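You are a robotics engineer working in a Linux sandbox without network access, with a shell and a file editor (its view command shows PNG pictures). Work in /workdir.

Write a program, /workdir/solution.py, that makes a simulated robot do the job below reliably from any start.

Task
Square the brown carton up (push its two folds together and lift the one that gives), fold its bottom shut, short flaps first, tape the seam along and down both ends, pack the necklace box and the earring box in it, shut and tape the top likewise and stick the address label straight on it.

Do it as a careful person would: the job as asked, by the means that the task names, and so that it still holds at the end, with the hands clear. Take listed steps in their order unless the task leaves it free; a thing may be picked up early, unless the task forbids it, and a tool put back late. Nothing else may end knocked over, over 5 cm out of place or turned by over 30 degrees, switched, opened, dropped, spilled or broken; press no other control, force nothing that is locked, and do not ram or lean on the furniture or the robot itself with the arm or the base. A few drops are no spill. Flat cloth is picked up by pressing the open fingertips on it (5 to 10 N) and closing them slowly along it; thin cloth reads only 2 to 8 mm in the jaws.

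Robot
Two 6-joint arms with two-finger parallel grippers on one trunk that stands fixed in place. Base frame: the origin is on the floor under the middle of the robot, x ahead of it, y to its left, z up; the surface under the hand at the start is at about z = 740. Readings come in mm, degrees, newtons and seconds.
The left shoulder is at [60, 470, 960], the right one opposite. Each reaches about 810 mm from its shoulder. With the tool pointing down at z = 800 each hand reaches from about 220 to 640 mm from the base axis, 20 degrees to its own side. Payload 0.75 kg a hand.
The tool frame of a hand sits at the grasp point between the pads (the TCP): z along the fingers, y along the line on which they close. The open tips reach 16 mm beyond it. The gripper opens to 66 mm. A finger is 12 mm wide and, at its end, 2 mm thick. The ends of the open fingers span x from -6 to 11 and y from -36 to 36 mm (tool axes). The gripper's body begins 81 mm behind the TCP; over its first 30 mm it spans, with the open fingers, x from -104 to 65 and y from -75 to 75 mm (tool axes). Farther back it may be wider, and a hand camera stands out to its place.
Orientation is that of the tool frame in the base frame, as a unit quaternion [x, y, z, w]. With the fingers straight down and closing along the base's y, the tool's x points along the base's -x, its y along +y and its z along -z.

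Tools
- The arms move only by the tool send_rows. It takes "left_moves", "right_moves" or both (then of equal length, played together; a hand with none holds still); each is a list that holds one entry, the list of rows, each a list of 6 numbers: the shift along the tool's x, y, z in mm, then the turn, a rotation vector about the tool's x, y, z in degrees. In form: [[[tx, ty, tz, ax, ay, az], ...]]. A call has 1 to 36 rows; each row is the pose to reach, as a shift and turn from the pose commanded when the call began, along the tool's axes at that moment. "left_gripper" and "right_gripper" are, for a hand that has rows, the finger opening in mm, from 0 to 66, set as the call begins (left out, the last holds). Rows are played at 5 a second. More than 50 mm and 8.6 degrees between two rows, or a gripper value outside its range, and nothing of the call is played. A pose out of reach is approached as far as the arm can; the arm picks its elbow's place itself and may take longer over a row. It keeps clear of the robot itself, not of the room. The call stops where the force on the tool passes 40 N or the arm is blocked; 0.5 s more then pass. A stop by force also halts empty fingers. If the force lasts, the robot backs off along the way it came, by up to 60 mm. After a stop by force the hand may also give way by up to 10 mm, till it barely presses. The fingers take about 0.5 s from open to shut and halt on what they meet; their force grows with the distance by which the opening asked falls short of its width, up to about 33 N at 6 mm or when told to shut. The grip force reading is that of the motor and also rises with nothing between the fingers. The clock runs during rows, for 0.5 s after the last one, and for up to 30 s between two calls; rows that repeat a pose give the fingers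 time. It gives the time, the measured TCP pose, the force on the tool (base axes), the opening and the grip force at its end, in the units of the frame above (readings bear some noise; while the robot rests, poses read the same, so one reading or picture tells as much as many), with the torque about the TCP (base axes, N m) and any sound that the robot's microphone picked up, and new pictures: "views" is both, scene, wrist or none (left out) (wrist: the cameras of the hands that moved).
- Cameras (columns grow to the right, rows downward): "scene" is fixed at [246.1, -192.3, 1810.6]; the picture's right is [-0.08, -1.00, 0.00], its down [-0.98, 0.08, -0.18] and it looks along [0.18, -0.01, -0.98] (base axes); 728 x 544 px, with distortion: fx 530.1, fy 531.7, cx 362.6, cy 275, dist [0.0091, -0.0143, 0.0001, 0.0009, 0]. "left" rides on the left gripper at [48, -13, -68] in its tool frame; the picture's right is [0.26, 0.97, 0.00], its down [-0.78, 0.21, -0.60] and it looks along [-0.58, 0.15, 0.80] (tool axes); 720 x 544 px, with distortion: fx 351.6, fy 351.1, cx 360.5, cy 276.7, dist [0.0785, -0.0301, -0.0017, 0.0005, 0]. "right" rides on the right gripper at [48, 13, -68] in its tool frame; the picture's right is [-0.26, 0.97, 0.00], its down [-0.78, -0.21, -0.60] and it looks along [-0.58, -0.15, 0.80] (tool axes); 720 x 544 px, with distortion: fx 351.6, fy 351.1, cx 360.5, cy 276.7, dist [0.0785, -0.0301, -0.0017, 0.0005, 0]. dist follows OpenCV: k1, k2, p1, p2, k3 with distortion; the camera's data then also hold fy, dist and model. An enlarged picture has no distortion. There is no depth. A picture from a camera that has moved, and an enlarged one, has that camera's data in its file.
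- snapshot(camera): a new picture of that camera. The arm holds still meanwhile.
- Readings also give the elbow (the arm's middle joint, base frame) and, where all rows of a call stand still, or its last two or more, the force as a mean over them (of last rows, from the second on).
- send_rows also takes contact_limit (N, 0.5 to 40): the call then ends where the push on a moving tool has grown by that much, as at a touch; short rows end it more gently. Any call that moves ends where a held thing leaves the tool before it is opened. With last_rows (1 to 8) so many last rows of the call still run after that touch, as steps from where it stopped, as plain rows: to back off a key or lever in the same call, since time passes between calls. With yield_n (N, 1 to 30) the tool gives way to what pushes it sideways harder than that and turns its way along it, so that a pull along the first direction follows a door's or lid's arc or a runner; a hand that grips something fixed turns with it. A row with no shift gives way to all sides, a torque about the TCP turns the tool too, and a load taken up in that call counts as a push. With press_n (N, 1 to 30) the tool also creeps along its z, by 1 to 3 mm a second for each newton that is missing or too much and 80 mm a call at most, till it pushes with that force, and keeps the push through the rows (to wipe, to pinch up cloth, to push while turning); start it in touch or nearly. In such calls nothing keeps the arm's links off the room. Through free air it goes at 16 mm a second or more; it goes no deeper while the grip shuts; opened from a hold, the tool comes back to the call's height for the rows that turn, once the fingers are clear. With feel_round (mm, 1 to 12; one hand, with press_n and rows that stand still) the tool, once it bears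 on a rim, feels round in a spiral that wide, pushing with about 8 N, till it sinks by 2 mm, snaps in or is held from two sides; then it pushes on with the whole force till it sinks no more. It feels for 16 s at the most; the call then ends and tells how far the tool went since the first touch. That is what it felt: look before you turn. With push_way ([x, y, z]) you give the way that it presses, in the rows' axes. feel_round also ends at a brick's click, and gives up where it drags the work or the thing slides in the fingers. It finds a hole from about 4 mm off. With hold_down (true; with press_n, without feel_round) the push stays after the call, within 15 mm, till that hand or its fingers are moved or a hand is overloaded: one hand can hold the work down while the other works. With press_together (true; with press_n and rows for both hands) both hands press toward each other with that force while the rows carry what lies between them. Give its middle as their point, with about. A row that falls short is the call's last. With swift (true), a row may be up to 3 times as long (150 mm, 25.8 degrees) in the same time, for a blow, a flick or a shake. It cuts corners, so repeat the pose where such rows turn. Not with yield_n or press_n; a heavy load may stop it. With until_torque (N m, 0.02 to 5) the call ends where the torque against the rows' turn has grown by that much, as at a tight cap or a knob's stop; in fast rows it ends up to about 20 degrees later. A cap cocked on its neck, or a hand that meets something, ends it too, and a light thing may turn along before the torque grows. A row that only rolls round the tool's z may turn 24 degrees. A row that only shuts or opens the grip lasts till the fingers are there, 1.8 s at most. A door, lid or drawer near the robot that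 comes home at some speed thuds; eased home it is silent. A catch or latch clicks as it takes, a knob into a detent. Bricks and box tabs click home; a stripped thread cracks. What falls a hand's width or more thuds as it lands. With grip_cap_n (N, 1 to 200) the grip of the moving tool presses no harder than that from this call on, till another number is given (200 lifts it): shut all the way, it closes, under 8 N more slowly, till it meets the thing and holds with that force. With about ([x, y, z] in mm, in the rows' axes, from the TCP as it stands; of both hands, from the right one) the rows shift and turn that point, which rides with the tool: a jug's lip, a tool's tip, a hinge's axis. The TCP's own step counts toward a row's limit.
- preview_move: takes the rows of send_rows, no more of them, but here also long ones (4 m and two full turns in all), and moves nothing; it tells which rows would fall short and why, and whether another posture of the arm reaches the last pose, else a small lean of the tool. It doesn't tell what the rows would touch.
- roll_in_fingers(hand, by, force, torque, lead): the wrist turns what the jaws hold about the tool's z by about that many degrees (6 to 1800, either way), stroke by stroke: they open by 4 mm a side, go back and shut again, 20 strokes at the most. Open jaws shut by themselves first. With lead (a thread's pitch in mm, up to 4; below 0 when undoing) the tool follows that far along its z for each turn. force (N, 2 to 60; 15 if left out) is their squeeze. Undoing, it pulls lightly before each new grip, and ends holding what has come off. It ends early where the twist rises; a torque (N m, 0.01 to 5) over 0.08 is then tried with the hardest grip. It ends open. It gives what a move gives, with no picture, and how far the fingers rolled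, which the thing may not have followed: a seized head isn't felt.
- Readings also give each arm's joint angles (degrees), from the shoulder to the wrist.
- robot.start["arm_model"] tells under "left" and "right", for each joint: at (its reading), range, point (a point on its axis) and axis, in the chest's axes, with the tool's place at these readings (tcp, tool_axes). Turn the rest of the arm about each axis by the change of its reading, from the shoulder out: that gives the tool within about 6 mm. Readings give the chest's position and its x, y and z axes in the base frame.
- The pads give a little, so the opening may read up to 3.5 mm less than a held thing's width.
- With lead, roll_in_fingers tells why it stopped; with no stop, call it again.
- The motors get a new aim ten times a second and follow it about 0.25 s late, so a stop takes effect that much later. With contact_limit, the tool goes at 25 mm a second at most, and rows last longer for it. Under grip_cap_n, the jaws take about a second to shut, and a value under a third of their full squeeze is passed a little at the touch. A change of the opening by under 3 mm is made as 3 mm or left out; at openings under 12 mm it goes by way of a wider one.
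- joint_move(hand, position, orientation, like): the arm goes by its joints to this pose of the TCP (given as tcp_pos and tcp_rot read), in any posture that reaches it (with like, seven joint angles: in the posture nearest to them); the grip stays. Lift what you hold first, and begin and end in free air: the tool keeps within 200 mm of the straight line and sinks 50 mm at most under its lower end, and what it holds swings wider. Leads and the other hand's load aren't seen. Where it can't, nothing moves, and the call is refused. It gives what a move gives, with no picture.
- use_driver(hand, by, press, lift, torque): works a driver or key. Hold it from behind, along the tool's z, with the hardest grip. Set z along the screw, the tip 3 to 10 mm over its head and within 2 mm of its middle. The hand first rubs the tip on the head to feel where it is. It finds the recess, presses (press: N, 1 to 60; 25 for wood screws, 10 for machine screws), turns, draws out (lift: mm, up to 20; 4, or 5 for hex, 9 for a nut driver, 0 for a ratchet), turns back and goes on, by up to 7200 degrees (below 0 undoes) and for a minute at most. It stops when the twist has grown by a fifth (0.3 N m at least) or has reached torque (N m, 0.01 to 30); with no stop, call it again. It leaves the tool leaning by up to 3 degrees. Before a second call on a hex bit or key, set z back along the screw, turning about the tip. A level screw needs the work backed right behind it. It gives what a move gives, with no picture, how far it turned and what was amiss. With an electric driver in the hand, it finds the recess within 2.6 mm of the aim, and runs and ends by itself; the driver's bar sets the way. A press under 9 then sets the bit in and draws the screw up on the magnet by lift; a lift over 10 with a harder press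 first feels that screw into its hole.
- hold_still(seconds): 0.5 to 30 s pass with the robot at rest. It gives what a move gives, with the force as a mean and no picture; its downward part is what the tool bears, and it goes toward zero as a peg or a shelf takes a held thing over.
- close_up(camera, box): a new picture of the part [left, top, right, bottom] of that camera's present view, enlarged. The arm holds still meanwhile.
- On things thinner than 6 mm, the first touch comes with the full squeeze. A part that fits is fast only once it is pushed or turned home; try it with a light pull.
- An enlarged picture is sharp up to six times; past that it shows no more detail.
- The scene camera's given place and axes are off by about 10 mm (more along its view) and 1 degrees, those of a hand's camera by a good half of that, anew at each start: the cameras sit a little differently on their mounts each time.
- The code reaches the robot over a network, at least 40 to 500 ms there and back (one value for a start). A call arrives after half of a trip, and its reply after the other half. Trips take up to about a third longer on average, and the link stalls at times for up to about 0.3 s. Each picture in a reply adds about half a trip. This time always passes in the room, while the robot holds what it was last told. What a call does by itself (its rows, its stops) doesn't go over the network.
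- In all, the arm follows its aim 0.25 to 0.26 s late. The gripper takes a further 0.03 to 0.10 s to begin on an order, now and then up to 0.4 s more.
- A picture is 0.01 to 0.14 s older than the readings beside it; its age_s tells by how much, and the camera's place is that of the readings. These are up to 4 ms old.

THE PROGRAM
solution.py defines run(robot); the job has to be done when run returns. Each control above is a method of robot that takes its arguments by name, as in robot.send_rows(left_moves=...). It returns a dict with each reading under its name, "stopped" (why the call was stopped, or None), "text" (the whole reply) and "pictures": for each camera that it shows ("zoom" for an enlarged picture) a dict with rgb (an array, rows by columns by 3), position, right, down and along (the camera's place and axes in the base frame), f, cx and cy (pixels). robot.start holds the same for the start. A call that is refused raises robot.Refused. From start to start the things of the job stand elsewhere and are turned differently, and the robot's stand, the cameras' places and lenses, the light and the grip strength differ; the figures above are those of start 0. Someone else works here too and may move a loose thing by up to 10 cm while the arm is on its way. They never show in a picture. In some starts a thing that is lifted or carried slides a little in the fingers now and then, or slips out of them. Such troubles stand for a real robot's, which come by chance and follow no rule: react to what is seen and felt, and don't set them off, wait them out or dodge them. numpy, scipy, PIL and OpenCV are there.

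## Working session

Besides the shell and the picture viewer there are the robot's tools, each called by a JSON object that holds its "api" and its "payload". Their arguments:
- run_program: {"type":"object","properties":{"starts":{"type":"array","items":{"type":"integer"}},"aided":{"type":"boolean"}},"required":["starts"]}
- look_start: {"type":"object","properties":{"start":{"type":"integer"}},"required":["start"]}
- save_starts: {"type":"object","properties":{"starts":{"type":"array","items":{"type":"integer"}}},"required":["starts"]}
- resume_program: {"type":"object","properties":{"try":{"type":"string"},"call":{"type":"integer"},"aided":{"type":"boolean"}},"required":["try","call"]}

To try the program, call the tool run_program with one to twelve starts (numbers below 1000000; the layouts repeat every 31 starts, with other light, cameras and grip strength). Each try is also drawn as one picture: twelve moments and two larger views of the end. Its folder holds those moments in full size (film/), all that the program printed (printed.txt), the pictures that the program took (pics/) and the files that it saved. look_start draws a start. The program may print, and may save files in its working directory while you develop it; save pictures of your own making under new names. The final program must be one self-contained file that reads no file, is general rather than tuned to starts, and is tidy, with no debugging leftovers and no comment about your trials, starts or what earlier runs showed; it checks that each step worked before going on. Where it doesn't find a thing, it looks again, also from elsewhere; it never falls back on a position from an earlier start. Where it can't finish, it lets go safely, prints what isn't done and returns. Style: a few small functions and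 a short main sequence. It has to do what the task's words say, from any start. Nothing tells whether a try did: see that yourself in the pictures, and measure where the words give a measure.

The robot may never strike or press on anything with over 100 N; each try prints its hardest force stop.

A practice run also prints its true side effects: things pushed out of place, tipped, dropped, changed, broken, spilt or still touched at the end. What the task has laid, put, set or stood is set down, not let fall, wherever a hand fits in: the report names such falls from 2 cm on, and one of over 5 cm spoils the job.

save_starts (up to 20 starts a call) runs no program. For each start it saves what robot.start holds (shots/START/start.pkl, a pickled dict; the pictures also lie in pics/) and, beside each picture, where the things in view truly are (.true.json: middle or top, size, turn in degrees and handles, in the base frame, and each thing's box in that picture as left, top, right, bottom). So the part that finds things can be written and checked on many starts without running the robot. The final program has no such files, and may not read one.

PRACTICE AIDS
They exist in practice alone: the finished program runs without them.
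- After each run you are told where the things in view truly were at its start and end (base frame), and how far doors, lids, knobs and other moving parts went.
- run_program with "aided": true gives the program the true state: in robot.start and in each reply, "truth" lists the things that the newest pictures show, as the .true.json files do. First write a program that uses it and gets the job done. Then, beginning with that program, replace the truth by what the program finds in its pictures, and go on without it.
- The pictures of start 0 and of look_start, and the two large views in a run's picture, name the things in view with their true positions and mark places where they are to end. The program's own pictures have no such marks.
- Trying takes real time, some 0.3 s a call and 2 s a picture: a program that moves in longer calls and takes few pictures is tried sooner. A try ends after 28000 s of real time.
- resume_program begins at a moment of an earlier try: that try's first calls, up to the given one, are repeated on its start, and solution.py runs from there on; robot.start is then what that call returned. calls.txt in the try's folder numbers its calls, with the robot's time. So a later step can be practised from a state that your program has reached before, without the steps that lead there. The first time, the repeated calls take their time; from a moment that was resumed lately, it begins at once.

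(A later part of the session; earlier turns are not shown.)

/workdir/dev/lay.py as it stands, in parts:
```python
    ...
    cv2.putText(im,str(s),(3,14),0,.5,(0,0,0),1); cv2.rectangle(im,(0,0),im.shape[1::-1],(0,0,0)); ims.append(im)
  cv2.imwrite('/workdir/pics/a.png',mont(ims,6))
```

```bash
cd /workdir && cat src/s6_things.py src/s7_senses.py; grep -v "send_rows$\|hold_still$\|snapshot$\|close_up$\|joint_move$" runs/107_start79/calls.txt | head -20
```

```text
# ---------------------------------------------------------------- the things of the job

LONG, WIDE, TALL, FLAP, CARD = 210, 150, 101, 75, 3.5
TOP, END = (TALL + CARD) / 2, LONG / 2 + CARD
SHORT_FLAPS, LONG_FLAPS = (0, 2), (1, 3)
ROLLER = np.array([141.5, -48.5, 0])


class Thing(Box):
    """Something with a level x axis. Its parts, as boxes, and its look are given in its own frame."""
    weight, middle, fair_fit = 0, (0, 0, 0), .33

    @property
    def place(self):
        return np.r_[self.centre[:2], self.yaw]

    def placed(self, place, lift=0):
        return self.but(centre=np.r_[place[:2], self.centre[2] + lift], R=rz(place[2] - self.yaw) @ self.R)

    def boxes(self):
        return [part.moved(self.centre, self.R) for part in self.parts()]

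    def sketch(self, *focus):
        home = self.placed((0, 0, 0))
        return self.look(*focus).moved(home.centre, home.R)

    def shaped(self, evidences):
        """The same, in the shape that fits the views best."""
        return self

    def variants(self):
        """The ways that it may lie after a mishap."""
        return [self]


class Item(Thing):
    """A small box to be packed, with its x along its length. Strong light may bleach its lid."""
    fair_fit = .24

    def __init__(self, name, size, colour):
        super().__init__((0, 0, TABLE + size[2] / 2), np.eye(3), size)
        self.name, self.colour = name, colour

    def parts(self):
        return [span(-self.half, self.half)]

    def look(self):
        a, b, c = self.half - [5, 5, 0]
        lines = box_lines(self.parts()[0]) + rectangle(-a, a, -b, b, c)
        sides = span(-self.half * [1, 1, .5], self.half * [1, 1, .5]).skin(14)
        sides = sides[(np.abs(sides) > self.half - .1).sum(1) == 1]
        return Sketch(self.parts(), lines, [(area(-a, a, -b, b, c), self.colour, .6), (sides, self.colour, .4)], 4)

    def variants(self):
        a, b, c = sorted(2 * self.half, reverse=True)
        return [Item(self.name, size, self.colour).placed(self.place) for size in ((a, b, c), (a, c, b))]


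class Label(Thing):
    name = 'label'

    def __init__(self, centre, R):
        super().__init__(centre, R, (90, 60, 0))

    def parts(self):
        return [span(-self.half, self.half)]

    def look(self):
        return Sketch([], rectangle(-45, 45, -30, 30, 0), [(area(-42, 42, -27, 27, 0), 'white', .5)], 4)


class Feeder(Thing):
    """The label feeder, with its origin in the middle of the label and its x from the label's free end inward."""
    name = 'label feeder'

    def __init__(self):
        super().__init__((0, 0, TABLE + 75), np.eye(3), (190, 120, 0))

    def parts(self):
        """Its body, and a margin round the label's free end, which a touch would pull off."""
        return [span((-21, -60, -75), (97, 60, 0)), span((-45, -30, -4), (-21, 30, 0)).grown(8)]

    def look(self):
        body = span((-12, -60, -75), (97, 60, -1))
        rim = np.vstack([area(0, 90, y, y + 16, 0) for y in (-54, 38)] + [area(54, 90, -30, 30, 0)])
        return Sketch([body], box_lines(body) + rectangle(-45, 45, -30, 30, 0) * 2,
                      [(area(-10, 40, -25, 25, 0), 'white', .2), (rim, 'white', -.2)], 4)


class Gun(Thing):
    """The tape gun on its side, with its x from the handle to the roller."""
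    name, weight, middle = 'tape gun', 4.5, (10, 0, 0)

    def __init__(self):
        super().__init__((0, 0, TABLE + 29), np.eye(3), (307, 125, 58))

    @property
    def upside_down(self):
        return self.R[2, 2] < -.9

    def parts(self):
        return [span((-153, -30, -17), (-27, -6, 17)), span((-14, -44, -29), (92, 61, 29)), span((90, -60, -29), (153, -20, 29))]

    def look(self):
        handle = span((-153, -30, -15), (-27, -6, 15))
        roll = [Box((39, 8.8, 1), rz(turn), (90, 52, 48)) for turn in (0, 60, 120)]
        rims = [(39, 8.8, 25, 52.5), (39, 8.8, -23, 52.5), (39, 8.8, 25, 36), (*ROLLER[:2], 25, 12, 12), (*ROLLER[:2], -25, 12, 12)]
        faces = [(-90 + x, -18 + 12 * cos(a), 15 * sin(a)) for x in range(-55, 56, 10) for a in (0, 90, 180, 270)]
        plate = [(x, y, -28) for x, y in ((-36, -32), (98, -43), (141, -53), (147, -43), (70, 26), (-36, 22))]
        sketch = Sketch([handle, span((-36, -36, -28), (76, 22, -26))] + roll,
                        box_lines(handle) + ring(plate) + [line for rim in rims for line in ring(circle(*rim))],
                        [(np.array(faces), 'red', .3), (np.vstack([circle(39, 8.8, z, 26) for z in (25, -23)]), 'red', .3)], 4)
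        return sketch.moved(Z * 2, ry(4)) if self.upside_down else sketch

    def variants(self):
        return [Gun().but(R=rx(roll)).placed(self.place) for roll in (0, 180)]


class Carton(Thing):
    """x runs along the seam and z out of the end that is in work. Sides 0 and 2 are the short walls, at +x and -x.

    shear is the angle between the walls; upper and lower are the flaps' angles at +z and -z, 0 when open, 90 when shut.
    """
    name = 'carton'

    def __init__(self):
        super().__init__((0, 0, 0), rx(90), (LONG, WIDE, TALL + 2 * FLAP))
        self.upper, self.lower, self.shear = (0, 0, 0, 0), (0, 0, 0, 0), 2

    @property
    def lying(self):
        return abs(self.R[2, 1]) > .7

    @property
    def shut(self):
        return min(self.upper[1::2]) > 75

    @property
    def fair_fit(self):
        """Flat, its creases hardly show."""
        return .25 if self.shear < 20 else .33

    def folded(self, sides, angle):
        return self.but(upper=tuple(angle if side in sides else old for side, old in enumerate(self.upper)))

    def turned_over(self):
        return self.but(R=rz(self.yaw), upper=(0,) * 4, lower=(90,) * 4).resting()

    def variants(self):
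        if self.lower[0]:
            return [self, self.but(upper=(50,) * 4)]
        lying, standing = (self.but(R=rz(self.yaw) @ rx(roll)).resting() for roll in (90, 0))
        if min(self.upper) > 70:
            return [standing, self.but(R=rz(self.yaw) @ rx(-90)).resting(), self.turned_over(), lying, standing.folded(LONG_FLAPS, 30)]
        if self.lying:
            return [lying.but(shear=shear).resting() for shear in (2, 25, 50, 75, 95)] + [standing.but(shear=90)]
        return [standing, standing.but(upper=(50,) * 4), lying]

    def resting(self):
        """The same, on the table."""
        lowest = min(box.centre[2] - np.abs(box.R[2]) @ box.half for box in self.boxes())
        return self.placed(self.place, TABLE - lowest)

    def wall(self, side):
        """A wall's middle, its axes with x outward, and its width, in the carton's frame."""
        short, lean = side in SHORT_FLAPS, self.shear - 90
        axes = rz(90 * side + lean * short)
        inner = rz(90 * side) @ X * LONG / 2 if short else rz(90 * side + lean) @ X * WIDE / 2
        return inner + axes[:, 0] * CARD / 2, axes, WIDE if short else LONG

    def flap(self, side, angle, end=1):
        """A flap's hinge and its axes, x outward and z toward its free edge, in the carton's frame."""
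        middle, axes, _ = self.wall(side)
        return middle + Z * end * (TALL / 2 - CARD * (side in SHORT_FLAPS)), axes @ rx(90 - 90 * end) @ ry(-angle)

    def on_flap(self, side, angle, out, along, up):
        hinge, axes = self.flap(side, angle)
        return self.at(*hinge + axes @ [out, along, up])

    def plate(self, side, angle, end=1):
        hinge, axes = self.flap(side, angle, end)
        return Box(hinge + axes[:, 2] * FLAP / 2, axes, (CARD, self.wall(side)[2] - 6, FLAP))

    def parts(self):
        walls = [Box(*self.wall(side)[:2], (CARD, self.wall(side)[2], TALL - 2 * CARD * (side in SHORT_FLAPS))) for side in range(4)]
        return walls + [self.plate(side, angle, end) for end, angles in ((1, self.upper), (-1, self.lower))
                        for side, angle in enumerate(angles) if angle is not None]

    def look(self, side=None):
        """The whole carton, or one of its upper flaps."""
        parts = self.parts()
        shown = parts if side is None else [self.plate(side, self.upper[side])]
        spots, rim = np.array(list(itertools.product((-1, 1), (-.6, .6), (-.5, .5)))), np.linspace((0, -1, 1), (0, 1, 1), 20)
        return Sketch(parts, [line for box in shown for line in box_lines(box)],
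                      [(np.vstack([box.spots(spots) for box in shown]), 'brown', .25),
                       (np.vstack([box.spots(rim) for box in shown[-8:]]), 'ribbed', .25 if side is None else .6)], 7)

    def racked(self, shear):
        """The same at another shear. Lying, its highest wall stays over where it was."""
        shift = self.R[:, 0] * WIDE / 2 * (cos(self.shear) - cos(shear)) * self.lying
        return self.moved(shift, np.eye(3)).but(shear=shear).resting()

    def shaped(self, evidences):
        shears = np.minimum(self.shear + np.arange(-12, 13, 2), 135) if self.lying else np.arange(81, 99, 1.5)
        cartons = [self.racked(shear) for shear in np.unique(np.where(shears < 20, 2, shears))]
        rows = [scan(evidences, each.sketch(), each.place, (6, 6), 0, 1.5, 1)[0] for each in cartons]
        carton, row = max(zip(cartons, rows), key=lambda pair: pair[1][3])
        carton = carton.placed(row[:3])
        for side in () if self.lying else LONG_FLAPS if self.shut else range(4):
            def worth(angle):
                sketch = carton.folded([side], angle).sketch(side)
                said = sum(agreement(evidence, sketch, carton.place)[0][0] for evidence in evidences)
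                return said / sketch.weights.sum() - .14 * ramp(abs(angle - self.upper[side]), 3, 14)

            angles = np.clip(self.upper[side] + np.arange(-48, 49, 3), -45, 130 if side in SHORT_FLAPS else 92)
            carton = carton.folded([side], max(set(angles), key=worth))
        return carton


def score(evidences, thing):
    sketch = thing.sketch()
    sums = [agreement(evidence, sketch, thing.place) for evidence in evidences]
    return sum(total[0] for total, _ in sums) / sum(weight for _, weight in sums)


def fit(evidences, guess, reach, turn):
    """The thing near the guess, in place and shape, that fits the views best."""
    rough = guess.placed(locate(evidences, guess.sketch(), guess.place, reach, turn))
    thing = rough.shaped(evidences)
    if thing is rough:
        return thing
    again = thing.placed(locate(evidences, thing.sketch(), thing.place, 25, 4))
    if norm(again.place[:2] - thing.place[:2]) > 3:
        again = again.but(upper=guess.upper).shaped(evidences)
        again = again.placed(locate(evidences, again.sketch(), again.place, 5, 3))
    return again


# ---------------------------------------------------------------- knowing where things are

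WATCH = {hand: postures(hand, *eye_pose(hand, np.array([215, 410 * s - 25, 1240]), (430, -70, 860), 0, 21))[0]
         for hand, s in SIDE.items()}
ITEMS = [Item('necklace box', (120, 50, 30), 'teal'), Item('earring box', (70, 50, 34), 'pink')]


def table_edges(views):
    """x of the wooden table's front edge and y of its left edge: the last lines along which it gets much brighter."""
    def step(ahead, along, point):
        grid = np.array([[point(a, b) for b in along] for a in ahead], float)
        changes = []
        for view in views:
            colour = np.log(view.sample(grid) + 15.)
            colour[view.sample(grid, (~covered(view)).astype(np.uint8)) == 0] = np.nan
            changes.append(colour[4:] - colour[:-4])
        changes = np.ma.masked_invalid(np.concatenate(changes, 1))
        change = np.ma.median(changes, 1).filled(0) @ [2, 0, -1] * ramp(changes.count(1).min(1), 0, 25)
        return ahead[np.flatnonzero(change >= max(.15, change.max() * .45)).max(initial=0)]

    front = step(range(172, 380, 3), range(-450, 150, 8), lambda x, y: (x, y, TABLE))
    return front, step(range(460, 150, -3), range(front + 20, 800, 6), lambda y, x: (x, y, TABLE))


class Job:
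    """The robot and what it knows of the things round it."""

    def __init__(self, robot):
        self.bot, self.things, self.fixed, self.packed, self.retries = Bot(robot), {}, list(SURROUNDINGS), set(), 0
        self.gun_home = self.label = None

    @property
    def carton(self):
        return self.things['carton']

    def room(self, *without):
        return self.fixed + [box for name, thing in self.things.items() if name not in without for box in thing.boxes()]

    def withdraw(self, hands=SIDE):
        """Take those of the hands that are free to where they watch the work."""
        for arm in map(self.bot.arms.get, hands):
            if not arm.busy and not arm.held and np.abs(arm.goal - WATCH[arm.hand]).max() > 2:
                travel(self.bot, arm.hand, WATCH[arm.hand], self.room())

    def evidence(self, views, thing):
        top = skin(thing.boxes(), 1e3)[:, 2].max()
        hiding = [box for name, near in self.things.items() for box in near.boxes()
                  if name != thing.name and box.centre[2] > top + 10]
        hiding += [box.moved(*arm.pose) for arm in self.bot.arms.values() for box in arm.cargo() if arm.held.name != thing.name]
        return [Evidence(view, hiding) for view in views]

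    def look_at(self, thing):
        """Evidence from enlarged pictures of all cameras that have the thing in view."""
        corners, views = skin(thing.boxes(), 1e3), []
        margin = max(30, 125 - thing.half[0])
        region = np.vstack([corners + [x, y, 0] for x in (-margin, margin) for y in (-margin, margin)])
        for camera, view in self.bot.whole_views.items():
            if camera in SIDE:
                if isinstance(self.bot.arms[camera].held, Gun) and not isinstance(thing, Gun):
                    continue
                (p, R), (offset, mount), view = self.bot.arms[camera].pose, camera_mount(camera), copy.copy(view)
                view.eye = p + R @ offset, R @ mount
            pixels = view.pixels(skin(thing.boxes(), 30))
            if ((pixels > 0) & (pixels < view.size)).all(1).mean() > .2:
                views.append(self.bot.view(camera, view.box_round(region)))
        return self.evidence(views, thing)

    def measure(self, *guesses):
        """Look for a thing round its guessed places and shapes, and keep the one that fits best."""
        for _ in range(3):
            evidences = self.look_at(guesses[0])
            thing = best_fit(evidences, guesses, 110, 35)
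            if norm(thing.place[:2] - guesses[0].place[:2]) < 30:
                break
            guesses = [thing]
        quality, seen = judge(evidences, thing.sketch(), thing.place)
        if quality < thing.fair_fit or seen < .4:
            raise Lost(f'the {thing.name} is not seen')
        self.things[thing.name] = thing
        return thing

    def peer(self, hand, target, places):
        """Turn a hand's camera on the target from the first of the places that it reaches well."""
        options = {(rank, roll): [eye_pose(hand, place, target, roll)] for rank, place in enumerate(places) for roll in range(-150, 181, 30)}
        travel(self.bot, hand, Plan(hand, options, 66, self.room(), cost=lambda rank, _: rank * 5).joints[0], self.room(), 66)

    def search(self, *guesses, reach=200, turn=180):
        """Look for a thing all over the table; failing that, with each free hand from nearer by."""
        self.withdraw()
        views, target = [self.bot.view(camera) for camera in ('scene', *SIDE)], guesses[0].centre
        free = [hand for hand, arm in self.bot.arms.items() if not arm.busy and not arm.held]
        for hand in [None] + sorted(free, key=lambda hand: norm(shoulder(hand) - target)):
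            with suppress(Lost, NoWay):
                if hand:
                    self.withdraw()
                    home = unit((shoulder(hand) - target) * [1, 1, 0])
                    self.peer(hand, target, [np.r_[(target + home * back)[:2], 1150] for back in range(60, 400, 60)])
                    views += [self.bot.view(hand), self.bot.view()]
                return self.measure(best_fit(self.evidence(views, guesses[0]), guesses, reach, turn))
        raise Lost(f'the {guesses[0].name} was not found')

    def find(self, thing):
        """Look for a thing that may have moved or fallen."""
        try:
            return self.measure(*thing.variants())
        except Lost:
            return self.search(*thing.variants(), reach=300)

    def survey(self):
        self.withdraw()
        self.front, self.left_edge = table_edges([self.bot.view(camera) for camera in ('scene', *SIDE)])
        self.fixed.append(span((175, self.left_edge + 50, TABLE), (1100, 1100, 830)))
        self.search(Feeder().placed((570, self.left_edge - 170, 0)), turn=75)
        self.search(Gun().placed((490, -480, 0)), turn=60)
        for item in ITEMS:
            self.search(item.placed((self.front + 160, self.left_edge - 170, 0)), turn=90)
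        self.search(Carton().resting().placed((470, -200, -90)))


def best_fit(evidences, guesses, reach, turn):
    return max((fit(evidences, guess, reach, turn) for guess in guesses),
               key=lambda thing: 2 * score(evidences, thing) + judge(evidences, thing.sketch(), thing.place)[0])


def engage(job, name, planner):
    """Take hands to the starts of their plans for a thing and look again. Gives the thing and the plans, fitted to it."""
    for _ in range(3):
        before = job.things[name]
        plans = planner(before)
        job.withdraw([hand for hand in SIDE if all(plan.hand != hand for plan in plans)])
        for plan in plans:
            travel(job.bot, plan.hand, plan.joints[0], job.room(), plan.opening)
        now = job.measure(before)
        if norm(now.place[:2] - before.place[:2]) < 12 and abs(wrap(now.yaw - before.yaw)) < 4:
            turn = rz(now.yaw - before.yaw)
            for plan in plans:
                plan.poses = [(now.centre + turn @ (p - before.centre), turn @ R, *load) for p, R, *load in plan.poses]
            return now, *plans
    raise Trouble(f'the {name} does not keep still')


def push_flaps(job, plans):
    job.bot.follow({plan.hand: plan.poses[1:] for plan in plans}, speed=8)
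    if any(norm(arm.aim[0] - arm.pose[0]) > 20 for arm in job.bot.arms.values()):
        raise Trouble('a flap does not give way')


def leave(job, hands, *expected, height=70):
    """Take the hands away and see what has become of the thing."""
    rise(job.bot, hands, height)
    job.things[expected[0].name] = expected[0]
    job.withdraw()
    return job.measure(*expected)
```

```bash
cd /workdir && grep joint_move runs/107_start79/calls.txt | tr '\n' ';'; echo; ls runs/107_start79/pics | grep png | wc -l; ls runs/107_start79/pics | head -8; cat runs/107_start79/pics/010_*.json | head -30; cat src/dv_run.py src/dv_hooks.py
```

```text
1 0.9 s joint_move;2 2.0 s joint_move;69 174.1 s joint_move;71 176.6 s joint_move;500 1160.5 s joint_move;501 1161.6 s joint_move;502 1162.7 s joint_move;503 1163.7 s joint_move;575 1280.5 s joint_move;576 1281.5 s joint_move;808 1817.7 s joint_move;810 1820.2 s joint_move;826 1852.1 s joint_move;828 1854.5 s joint_move;844 1886.5 s joint_move;846 1889.0 s joint_move;862 1921.2 s joint_move;864 1923.8 s joint_move;880 1955.8 s joint_move;882 1958.3 s joint_move;898 1990.3 s joint_move;900 1992.8 s joint_move;
332
000_left.json
000_left.png
000_right.json
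000_right.png
000_scene.json
000_scene.png
008_right.json
008_right.png
# ---- DEV RUNNER
import sys
def freeze(o):
    if isinstance(o, (Box, Arm, View)): return {'__c': type(o).__name__, 'v': {k: freeze(v) for k, v in vars(o).items() if k != 'rgb'}}
    if isinstance(o, dict): return {k: freeze(v) for k, v in o.items()}
    if isinstance(o, list): return [freeze(v) for v in o]
    return copy.deepcopy(o)
def thaw(o):
    if isinstance(o, dict) and '__c' in o:
        c = globals()[o['__c']]; n = c.__new__(c); vars(n).update(thaw(o['v'])); return n
    if isinstance(o, dict): return {k: thaw(v) for k, v in o.items()}
    if isinstance(o, list): return [thaw(v) for v in o]
    return o
CPS = {}
def checkpoint(job, name):
    log = job.bot.robot
    CPS[log.n] = (log.step, name, freeze({k: v for k, v in vars(job).items() if k != 'bot'}), freeze({k: v for k, v in vars(job.bot).items() if k not in ('robot', 'left', 'right')}))
def restore(job, run, call):
    cps = pickle.load(open(f'/workdir/runs/{run}/cps.pkl', 'rb')); step, name, j, b = cps[max(k for k in cps if k <= call)]
    vars(job).update(thaw(j)); vars(job.bot).update(thaw(b)); job.bot.left, job.bot.right = job.bot.arms.values()
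    log = job.bot.robot; log.n = call
    r = log.start if 'left_tcp_pos' in log.start else log.hold_still(seconds=.5)
    job.bot.at_rest = True
    for a in job.bot.arms.values():
        if not hasattr(a, 'footing'): a.footing = np.zeros(5)
        a.read(r)
    if call not in cps:
        for h in SIDE: job.bot.jump(h)
    return step
TNAME = {'label': 'address label', 'label feeder': 'address label', 'tape gun': 'red tape gun', 'carton': 'brown carton'}
def versus(thing, T):
    t = T.get(TNAME.get(thing.name, thing.name))
    if thing.name != 'carton':
        if t is None: return 'no truth'
        d = thing.place-np.r_[t['centre'][:2], t['yaw']+90*(thing.name != 'tape gun')]; d[2] = wrap(d[2], 180)
        return f'err {d}' + (f" tilt {t['tilt']}" if t['tilt'] else '')
    walls = [thing.at(*thing.wall(s)[0]) for s in range(4)]
    ds = [min((walls[s]-T[n]['centre'] for s in ss), key=norm) for n, ss in (('brown carton', (1, 3)), ('back wall', (1, 3)), ('left wall', (0, 2)), ('right wall', (0, 2))) if n in T]
    up = ['-']*4
    for n, f in T.items():
        if n.endswith('flap'):
            s, e = min(((s, e) for s in range(4) for e in (1, -1)), key=lambda k: norm(thing.at(*thing.flap(k[0], 0, k[1])[0])-f['pivot']))
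            if e == 1: up[s] = round(f['now'])
    return (f"err {np.mean(ds, 0) if ds else ''} yaw {wrap(thing.yaw-t['yaw'], 180) if t else 99:.1f} tilt {t and t['tilt']} shear {thing.shear}/{T.get('left wall', {}).get('now')}"
            f" flaps {[a if a is None else round(a) for a in thing.upper]}/{up}").replace("'", '')
def callers(skip=2):
    f = sys._getframe(skip); out = []
    while f and f.f_code.co_name != 'run':
        if f.f_code.co_name not in ('<lambda>', 'planner', '<listcomp>', 'wrapped', 'until', 'attempt'): out.append(f.f_code.co_name)
        f = f.f_back
    return out
LOG = []
def note(log, *words): LOG.append(f'{log.n} {log.t:.0f}s '+' '.join(str(w) for w in words))
_judge, _measure, _plan, _best_fit = judge, Job.measure, Plan.__init__, best_fit
FITS = []; MOVED = {}
def judge(evidences, sketch, place):
    global JUDGED; JUDGED = _judge(evidences, sketch, place); return JUDGED
def best_fit(evidences, guesses, reach, turn):
    r = _best_fit(evidences, guesses, reach, turn); FITS.append(([e.view.index for e in evidences], freeze(list(guesses)), freeze(r), reach, turn, callers())); return r
def _logged_measure(self, *guesses):
    log = self.bot.robot; first = len(log.views)
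    try: return _measure(self, *guesses)
    finally:
        T = {}
        for v in log.views[first:]: T.update(v['truth'])
        th = thaw(FITS[-1][2])
        note(log, f'  F{len(FITS)-1}', '<'.join(callers()[:2]), th.name[:6], th.place.round(), 'q%.2f s%.1f' % JUDGED, ''.join(v['camera'][0] for v in log.views[first:]), versus(th, T))
        for o in self.things.values():
            t = T.get(TNAME.get(o.name, o.name))
            if t and o.name not in ('carton', 'label feeder', th.name) and norm(o.centre[:2]-t['centre'][:2]) > 18 and MOVED.get(o.name) != t['centre']:
                MOVED[o.name] = t['centre']; note(log, '  MOVED', o.name, o.place, t['centre'], t['yaw'], t['tilt'])
Job.measure = _logged_measure
def _logged_plan(self, *a, **k):
    _plan(self, *a, **k)
    note(THE_LOG, '    plan', next(c for c in callers() if c not in ('engage', 'push_plan', 'fold_plan')), self.hand[0], round(self.score), str(tuple(np.round(x).astype(int).tolist() for x in self.key if not isinstance(x, Box))).replace(' ', ''))
Plan.__init__ = _logged_plan
def wrapped(name):
    f = globals()[name]
    def wrapped(job, *a, **k):
        checkpoint(job, name); note(job.bot.robot, name.upper(), *[x for x in a if isinstance(x, (int, str))]); return f(job, *a, **k)
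    wrapped.__name__ = name; globals()[name] = wrapped
for _n in 'drag_flat square_up stand_up carry slide_shut turn_over fold_short_flaps crimp spread_long_flaps shut_long_flaps hold_flaps drag_gun flip_gun pick_item set_item_down tape_far_half tape_near_half put_gun_down bare_ends peel_label lay_label press_label recover'.split(): wrapped(_n)
_roll = roll
def roll(job, *s, **k):
    r = _roll(job, *s, **k)
    if any(len(x) > 4 for x in s): note(job.bot.robot, '    roll', s[-1][:2], 'rips', r, 'e', job.carton.R.T@(job.bot.right.pose[0]-job.bot.right.aim[0]), 'op', job.bot.right.opening)
    return r
_seat = see_gun_seat
def see_gun_seat(job):
    log = job.bot.robot; arm = job.bot.right
    try: _seat(job)
    finally:
        t = log.truth.get('red tape gun'); g = arm.held.moved(*arm.pose); d = arm.held.seen_from(GUN_HELD.centre, GUN_HELD.R)
        note(log, '  seat', d.centre, 'turn %.1f' % heading(d.R[[0, 2], 0]), 'q%.2f s%.1f' % JUDGED, t and f"err in gun {g.R.T@(g.centre-t['centre'])} truth {t['yaw']} {t['tilt']} {t['foot_top_z']}")
        FITS[-1] = (FITS[-1][0], freeze([GUN_HELD.moved(*arm.pose)]), freeze(g), 0, 0, ['seat']); LOG[-1] += f' F{len(FITS)-1}'
_taped, _packed, _attempt, _settle = is_taped, find_item, attempt, Bot.settle
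def is_taped(carton, views, middle, along):
    r = _taped(carton, views, middle, along); note(THE_LOG, '    taped', middle, r, 'view', views[-1].index); return r
def find_item(job, item):
    _packed(job, item); log = job.bot.robot; t = log.truth.get(item.name)
    note(log, '    packed', item.name, item.name in job.packed, t and (job.carton.R.T@(t['centre']-job.carton.centre), round(wrap(t['yaw']+90-job.carton.yaw, 180)), t['tilt']))
def settle(self, hand, *a):
    _settle(self, hand, *a); arm = self.arms[hand]
    if isinstance(arm.held, Label):
        l = arm.held.moved(*arm.pose); THE_JOB.look_at(l); t = self.robot.truth.get('address label')
        note(self.robot, '    label at', l.centre, round(l.yaw), 'view', len(self.robot.views)-1, t and (t['centre'], t['yaw'], t['tilt'], t['foot_top_z']))
Bot.settle = settle
def loud(f):
    def wrapped(job):
        try: return f(job)
        except Exception as e:
            log = job.bot.robot; where = [f'{x.name}:{x.lineno}' for x in traceback.extract_tb(e.__traceback__) if x.name not in ('wrapped', '<lambda>', 'until')]
            note(log, 'TROUBLE', repr(e), where); print(f'  call {log.n}', [w.split(':')[0] for w in where][-4:])
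            if not isinstance(e, Trouble): traceback.print_exc()
            for cam in ('scene', 'left', 'right'): job.bot.view(cam)
            note(log, '  views', len(log.views)-3, {k: (t['centre'], t['yaw'], t['tilt']) for k, t in getattr(log, 'last', {}).items() if k in ('red tape gun', 'necklace box', 'earring box', 'brown carton')})
            raise
    return wrapped
recover = loud(recover)
def run(robot):
    global THE_LOG, THE_JOB
    log = THE_LOG = Log(robot); job = THE_JOB = Job(log); first = restore(job, *RESUME) if RESUME else 0; t0 = time.time()
    try:
        for log.step in range(first, LAST):
            what, step = STEPS[log.step]; log.tag = what; checkpoint(job, what); note(log, '==', log.step, what)
            attempt(job, loud(step), 1+RECOVER)
            if log.step == 0: note(log, 'edges', job.front, job.left_edge)
        checkpoint(job, 'end'); print('ALL STEPS RAN')
    except Exception as e:
        print('FAILED', log.step, what, repr(e))
    finally:
        import resource
        print('calls', log.n, 'robot s', round(log.t), 'real s', round(time.time()-t0), 'cpu', round(time.process_time()), 'MB', resource.getrusage(0).ru_maxrss//1024)
        dump_views(log); pickle.dump(CPS, open('cps.pkl', 'wb')); pickle.dump(FITS, open('fits.pkl', 'wb')); open('log.txt', 'w').write('\n'.join(LOG)+'\n')
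# ---- DEV HOOKS
import pickle, time, copy, traceback, os
np.set_printoptions(precision=1, suppress=True, linewidth=200)
class Log:
    def __init__(self, robot):
        self.robot = robot; self.start = robot.start; self.Refused = robot.Refused; self.n = 0; self.truth = {}; self.t = robot.start.get('t', 0); self.views = []
        self.took(robot.start)
    def took(self, r):
        if 'truth' in r: self.last = {t['name'].replace('brown carton ', ''): t for t in r['truth']}; self.truth.update(self.last)
        if r.get('t'): self.t = r['t']
    def __getattr__(self, name):
        def f(**kw):
            try: r = getattr(self.robot, name)(**kw)
            finally: self.n += 1
            self.took(r); self.reply = r
            if r.get('stopped'): print(f'  STOP {self.t:.0f}s call {self.n}', str(r['stopped'])[:90])
            if 'short' in r['text']: print(f'  SHORT {self.t:.0f}s call {self.n}', [l[:150] for l in r['text'].split('\n') if 'short' in l])
            return r
        return f
_view = Bot.view
def _logged_view(self, camera='scene', box=None):
    v = _view(self, camera, box); log = self.robot
    if isinstance(log, Log):
        d = dict(vars(v)); d['rgb'] = None; d.update(truth=copy.deepcopy(getattr(log, 'last', {})), zoom=box is not None, call=log.n, tag=getattr(log, 'tag', ''), t=log.t)
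        log.views.append(d); v.index = len(log.views)-1
    return v
Bot.view = _logged_view
def dump_views(log): pickle.dump(log.views, open('views.pkl', 'wb'))cat: 'runs/107_start79/pics/010_*.json': No such file or directory
```

```bash
cd /workdir && sed -n '470,580p' runs/107_start79/calls.txt | awk '{printf "%s:%s:%s ", $1,$2,substr($4,1,4)}'; echo; ls runs/107_start79/pics | grep png | tr '\n' ' ' | cut -c1-6000 | sed 's/.png//g'
```

```text
470:1095.1:clos 471:1103.1:send 472:1105.0:hold 473:1105.3:clos 474:1105.9:clos 475:1106.4:clos 476:1110.1:send 477:1111.3:send 478:1112.6:send 479:1114.0:send 480:1117.1:send 481:1118.8:send 482:1120.2:send 483:1122.0:send 484:1123.5:send 485:1127.8:send 486:1129.6:hold 487:1129.9:clos 488:1130.4:clos 489:1131.0:clos 490:1139.5:send 491:1145.5:send 492:1147.3:hold 493:1147.7:clos 494:1148.2:clos 495:1148.7:clos 496:1154.5:send 497:1156.6:send 498:1158.1:send 499:1159.5:send 500:1160.5:join 501:1161.6:join 502:1162.7:join 503:1163.7:join 504:1166.1:send 505:1167.7:send 506:1169.8:send 507:1175.9:send 508:1181.4:send 509:1183.2:hold 510:1183.6:clos 511:1184.1:clos 512:1184.6:clos 513:1188.1:clos 514:1188.6:clos 515:1190.5:clos 516:1191.0:clos 517:1191.5:clos 518:1192.5:clos 519:1193.1:clos 520:1194.2:clos 521:1194.7:clos 522:1195.2:clos 523:1196.3:clos 524:1196.8:clos 525:1204.2:send 526:1206.0:hold 527:1206.3:clos 528:1206.8:clos 529:1207.4:clos 530:1210.0:send 531:1211.3:send 532:1213.1:hold 533:1213.5:clos 534:1214.0:clos 535:1214.5:clos 536:1217.2:send 537:1219.6:send 538:1221.7:send 539:1223.6:send 540:1227.8:send 541:1229.9:send 542:1231.8:hold 543:1232.1:clos 544:1232.6:clos 545:1233.1:clos 546:1236.7:send 547:1237.9:send 548:1239.2:send 549:1240.4:send 550:1244.7:send 551:1246.1:send 552:1251.0:send 553:1255.7:send 554:1257.5:hold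 555:1257.9:clos 556:1258.4:clos 557:1258.9:clos 558:1261.0:clos 559:1261.5:clos 560:1262.0:clos 561:1266.4:send 562:1268.3:hold 563:1268.6:clos 564:1269.1:clos 565:1269.6:clos 566:1271.9:send 567:1273.2:send 568:1275.0:hold 569:1275.3:clos 570:1275.8:clos 571:1276.3:clos 572:1277.6:clos 573:1278.1:clos 574:1278.6:clos 575:1280.5:join 576:1281.5:join 577:1283.2:send 578:1285.3:send 579:1288.8:send 580:1290.6:hold 
000_left 000_right 000_scene 008_right 012_right 016_right 020_right 028_right 033_right 037_right 041_right 045_right 051_left 055_left 059_left 064_left 068_left 072_left 075_left 079_left 082_left 086_scene 087_zoom 097_scene 098_left 099_right 100_scene 101_left 102_right 103_zoom 104_zoom 105_zoom 106_scene 107_left 108_right 109_zoom 110_zoom 111_scene 112_left 113_right 114_zoom 115_zoom 116_zoom 117_scene 118_left 119_right 120_zoom 121_zoom 122_scene 123_left 124_right 125_zoom 126_zoom 127_zoom 131_zoom 132_zoom 133_zoom 144_zoom 145_zoom 146_zoom 151_zoom 152_zoom 153_zoom 160_zoom 161_zoom 162_zoom 180_zoom 181_zoom 185_zoom 186_zoom 187_zoom 198_zoom 199_zoom 200_zoom 204_zoom 206_zoom 207_zoom 243_zoom 244_zoom 245_zoom 250_zoom 251_zoom 252_zoom 264_zoom 265_zoom 266_zoom 269_zoom 270_zoom 271_zoom 285_zoom 286_zoom 287_zoom 292_zoom 293_zoom 294_zoom 300_zoom 301_zoom 302_zoom 306_zoom 307_zoom 308_zoom 317_zoom 318_zoom 319_zoom 322_zoom 323_zoom 324_zoom 333_zoom 334_zoom 335_zoom 339_zoom 340_zoom 341_zoom 350_zoom 351_zoom 352_zoom 359_zoom 360_zoom 361_zoom 364_zoom 365_zoom 381_zoom 382_zoom 386_zoom 387_zoom 403_zoom 404_zoom 408_zoom 409_zoom 410_zoom 415_zoom 416_zoom 417_zoom 421_zoom 422_zoom 437_zoom 438_zoom 457_zoom 458_zoom 459_zoom 462_zoom 463_zoom 464_zoom 465_scene 466_left 467_right 470_right 473_left 480_zoom 481_zoom 482_zoom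 494_zoom 495_zoom 496_zoom 502_zoom 503_zoom 504_zoom 518_zoom 519_zoom 520_zoom 523_zoom 524_zoom 525_zoom 538_zoom 539_zoom 540_zoom 544_zoom 545_zoom 546_zoom 562_zoom 563_zoom 564_zoom 565_zoom 566_zoom 567_zoom 568_zoom 569_zoom 570_zoom 571_zoom 572_zoom 573_zoom 574_zoom 575_zoom 576_zoom 579_zoom 580_zoom 581_zoom 585_zoom 586_zoom 587_zoom 595_zoom 596_zoom 597_zoom 608_zoom 609_zoom 610_zoom 611_zoom 612_zoom 613_zoom 616_zoom 617_zoom 618_zoom 622_zoom 623_zoom 624_zoom 625_zoom 626_zoom 627_zoom 634_zoom 635_zoom 636_zoom 637_zoom 638_zoom 639_zoom 640_zoom 641_zoom 642_zoom 643_zoom 646_zoom 647_zoom 649_zoom 655_zoom 656_zoom 657_zoom 665_zoom 666_zoom 667_zoom 677_zoom 678_zoom 679_zoom 680_zoom 681_zoom 682_zoom 687_zoom 688_zoom 689_zoom 695_zoom 696_zoom 697_zoom 700_zoom 701_zoom 702_zoom 710_zoom 711_zoom 712_zoom 716_zoom 717_zoom 718_zoom 726_zoom 727_zoom 728_zoom 735_zoom 736_zoom 737_zoom 742_zoom 743_zoom 744_zoom 752_zoom 753_zoom 754_zoom 757_zoom 758_zoom 769_zoom 770_zoom 774_zoom 775_zoom 791_zoom 792_zoom 796_zoom 797_zoom 798_zoom 804_zoom 805_zoom 806_zoom 810_zoom 811_zoom 825_zoom 826_zoom 842_zoom 843_zoom 844_zoom 847_zoom 848_zoom 849_zoom 850_scene 851_left 852_right 855_right 858_left 864_zoom 865_zoom 866_zoom 874_zoom 875_zoom 876_zoom 877_zoom 878_zoom 882_zoom 883_zoom 884_zoom 892_zoom 893_zoom 894_zoom 895_zoom 896_zoom 901_zoom 902_zoom 903_zoom 911_zoom 912_zoom 913_zoom 914_zoom 915_zoom 919_zoom 920_zoom 921_zoom 929_zoom 930_zoom 931_zoom 932_zoom 933_zoom 937_zoom 938_zoom 939_zoom 947_zoom 948_zoom 949_zoom 950_zoom 951_zoom 956_zoom 957_zoom 958_zoom 
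```

```bash
cd /workdir && cat > dev/pp.py <<'E'
import sys,glob,cv2,numpy as np
run=sys.argv[1]; cols=int(sys.argv[2]); size=int(sys.argv[3]); ims=[]
for n in sys.argv[4:]:
    for f in sorted(glob.glob(f'/workdir/runs/{run}/pics/{int(n):03d}_*.png')):
        im=cv2.imread(f); s=size/max(im.shape[:2]); im=cv2.resize(im,None,fx=s,fy=s,interpolation=cv2.INTER_AREA)
        c=np.zeros((size,size,3),np.uint8); c[:im.shape[0],:im.shape[1]]=im[:size,:size]; cv2.putText(c,f.split('/')[-1][:-4],(4,18),0,.6,(0,255,255),2); ims.append(c)
while len(ims)%cols: ims.append(ims[0]*0)
cv2.imwrite('/workdir/pics/a.png',np.vstack([np.hstack(ims[i:i+cols]) for i in range(0,len(ims),cols)]))
E
python3 dev/pp.py 107_start79 6 260 523 524 525 538 539 540 544 545 546 562 563 564 579 580 581 585 586 587 595 596 597 608 609 610 616 617 618 622 623 624
```

```text
(no output)
```

View /workdir/pics/a.png

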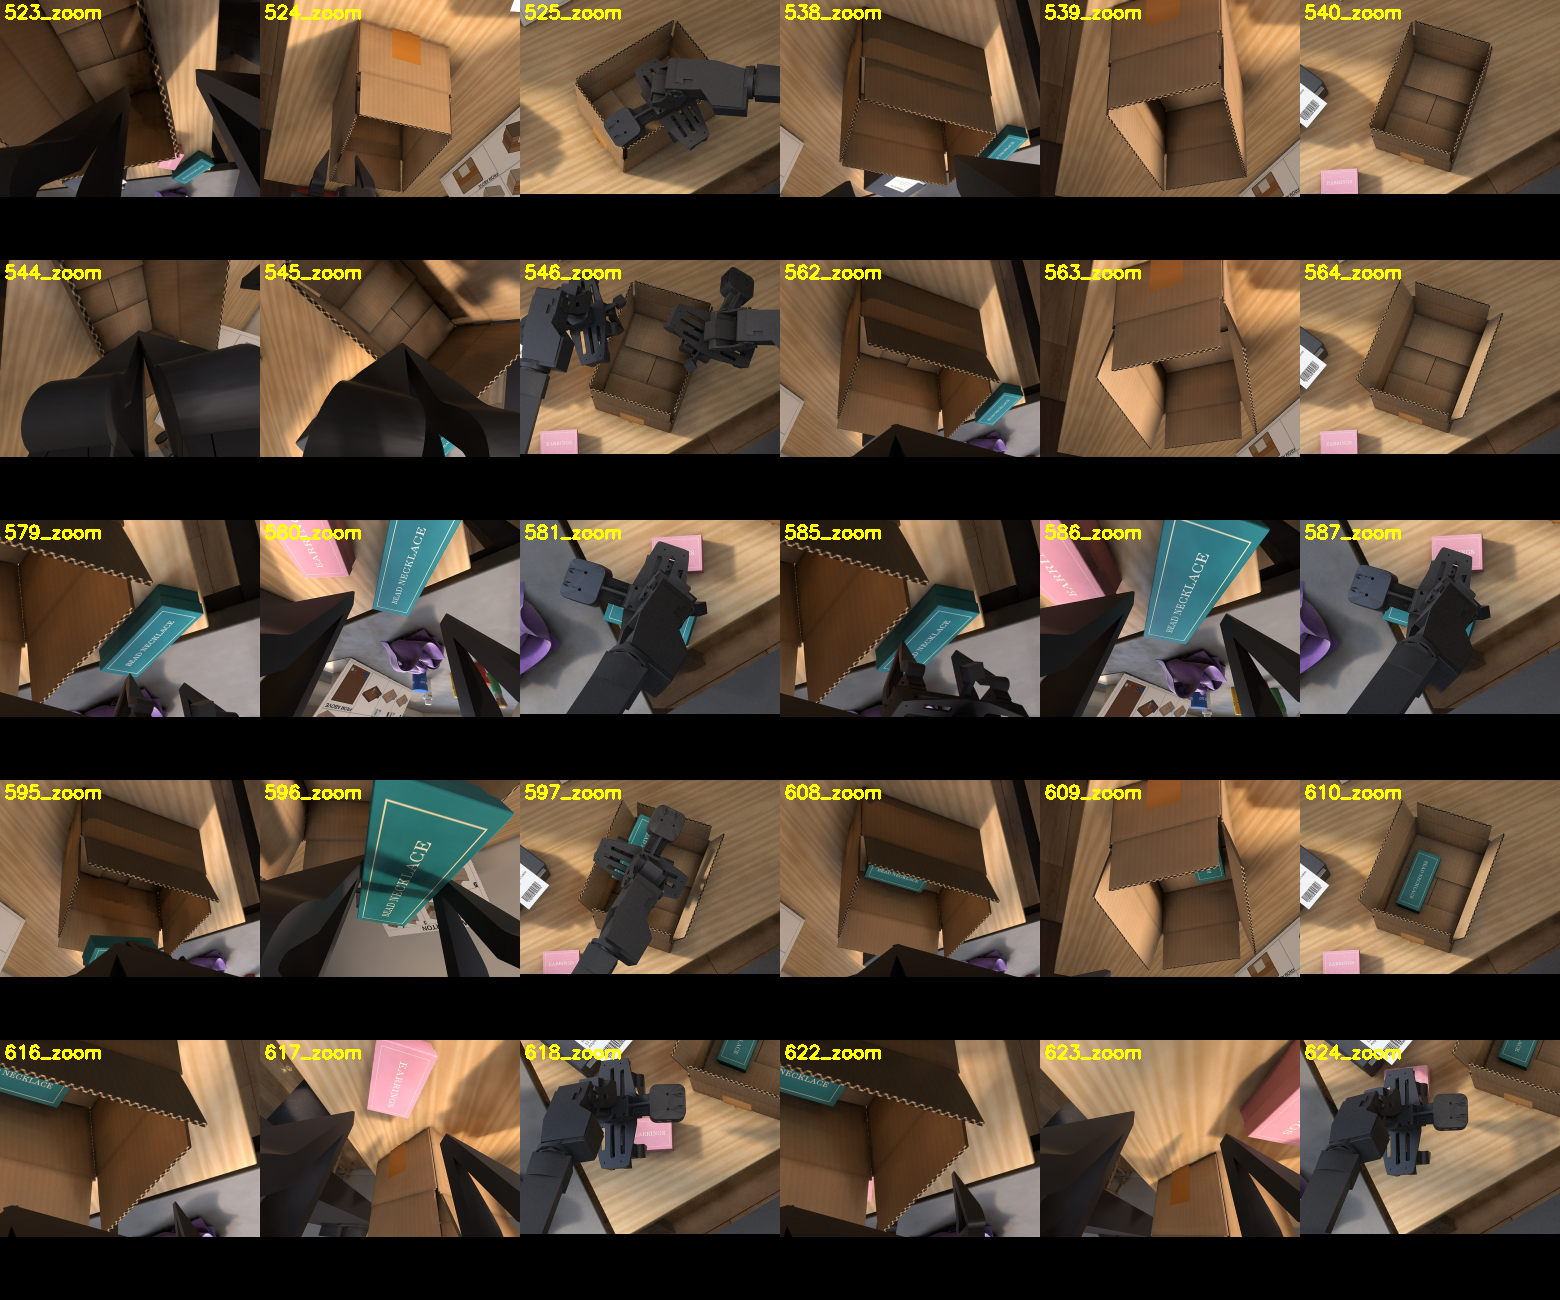

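```bash
cd /workdir && python3 dev/pp.py 107_start79 4 390 634 635 636 641 642 643 646 647 649 655 656 657 665 666 667 679; sed -n '577,625p' runs/107_start79/calls.txt | awk '{printf "%s:%s:%s ", $1,$2,substr($4,1,4)}'; ls runs/107_start79/film
```

```text
577:1283.2:send 578:1285.3:send 579:1288.8:send 580:1290.6:hold 581:1291.0:clos 582:1291.5:clos 583:1292.0:clos 584:1295.4:clos 585:1295.8:clos 586:1297.8:clos 587:1298.4:clos 588:1298.9:clos 589:1299.9:clos 590:1300.4:clos 591:1308.0:send 592:1309.8:hold 593:1310.2:clos 594:1310.7:clos 595:1311.2:clos 596:1313.5:send 597:1314.8:send 598:1316.0:send 599:1317.2:send 600:1319.1:hold 601:1319.5:clos 602:1319.9:clos 603:1320.5:clos 604:1322.9:send 605:1325.3:send 606:1327.4:send 607:1329.4:send 608:1334.2:send 609:1336.3:send 610:1338.2:hold 611:1338.5:clos 612:1339.0:clos 613:1339.5:clos 614:1343.0:send 615:1344.3:send 616:1345.5:send 617:1346.8:send 618:1351.5:send 619:1353.0:send 620:1357.8:send 621:1362.6:send 622:1364.4:hold 623:1364.7:clos 624:1365.3:clos 625:1365.8:clos 00_0s.png
01_62s.png
02_141s.png
03_196s.png
04_293s.png
05_464s.png
06_715s.png
07_881s.png
08_1062s.png
09_1311s.png
10_1706s.png
11_2003s.png
```

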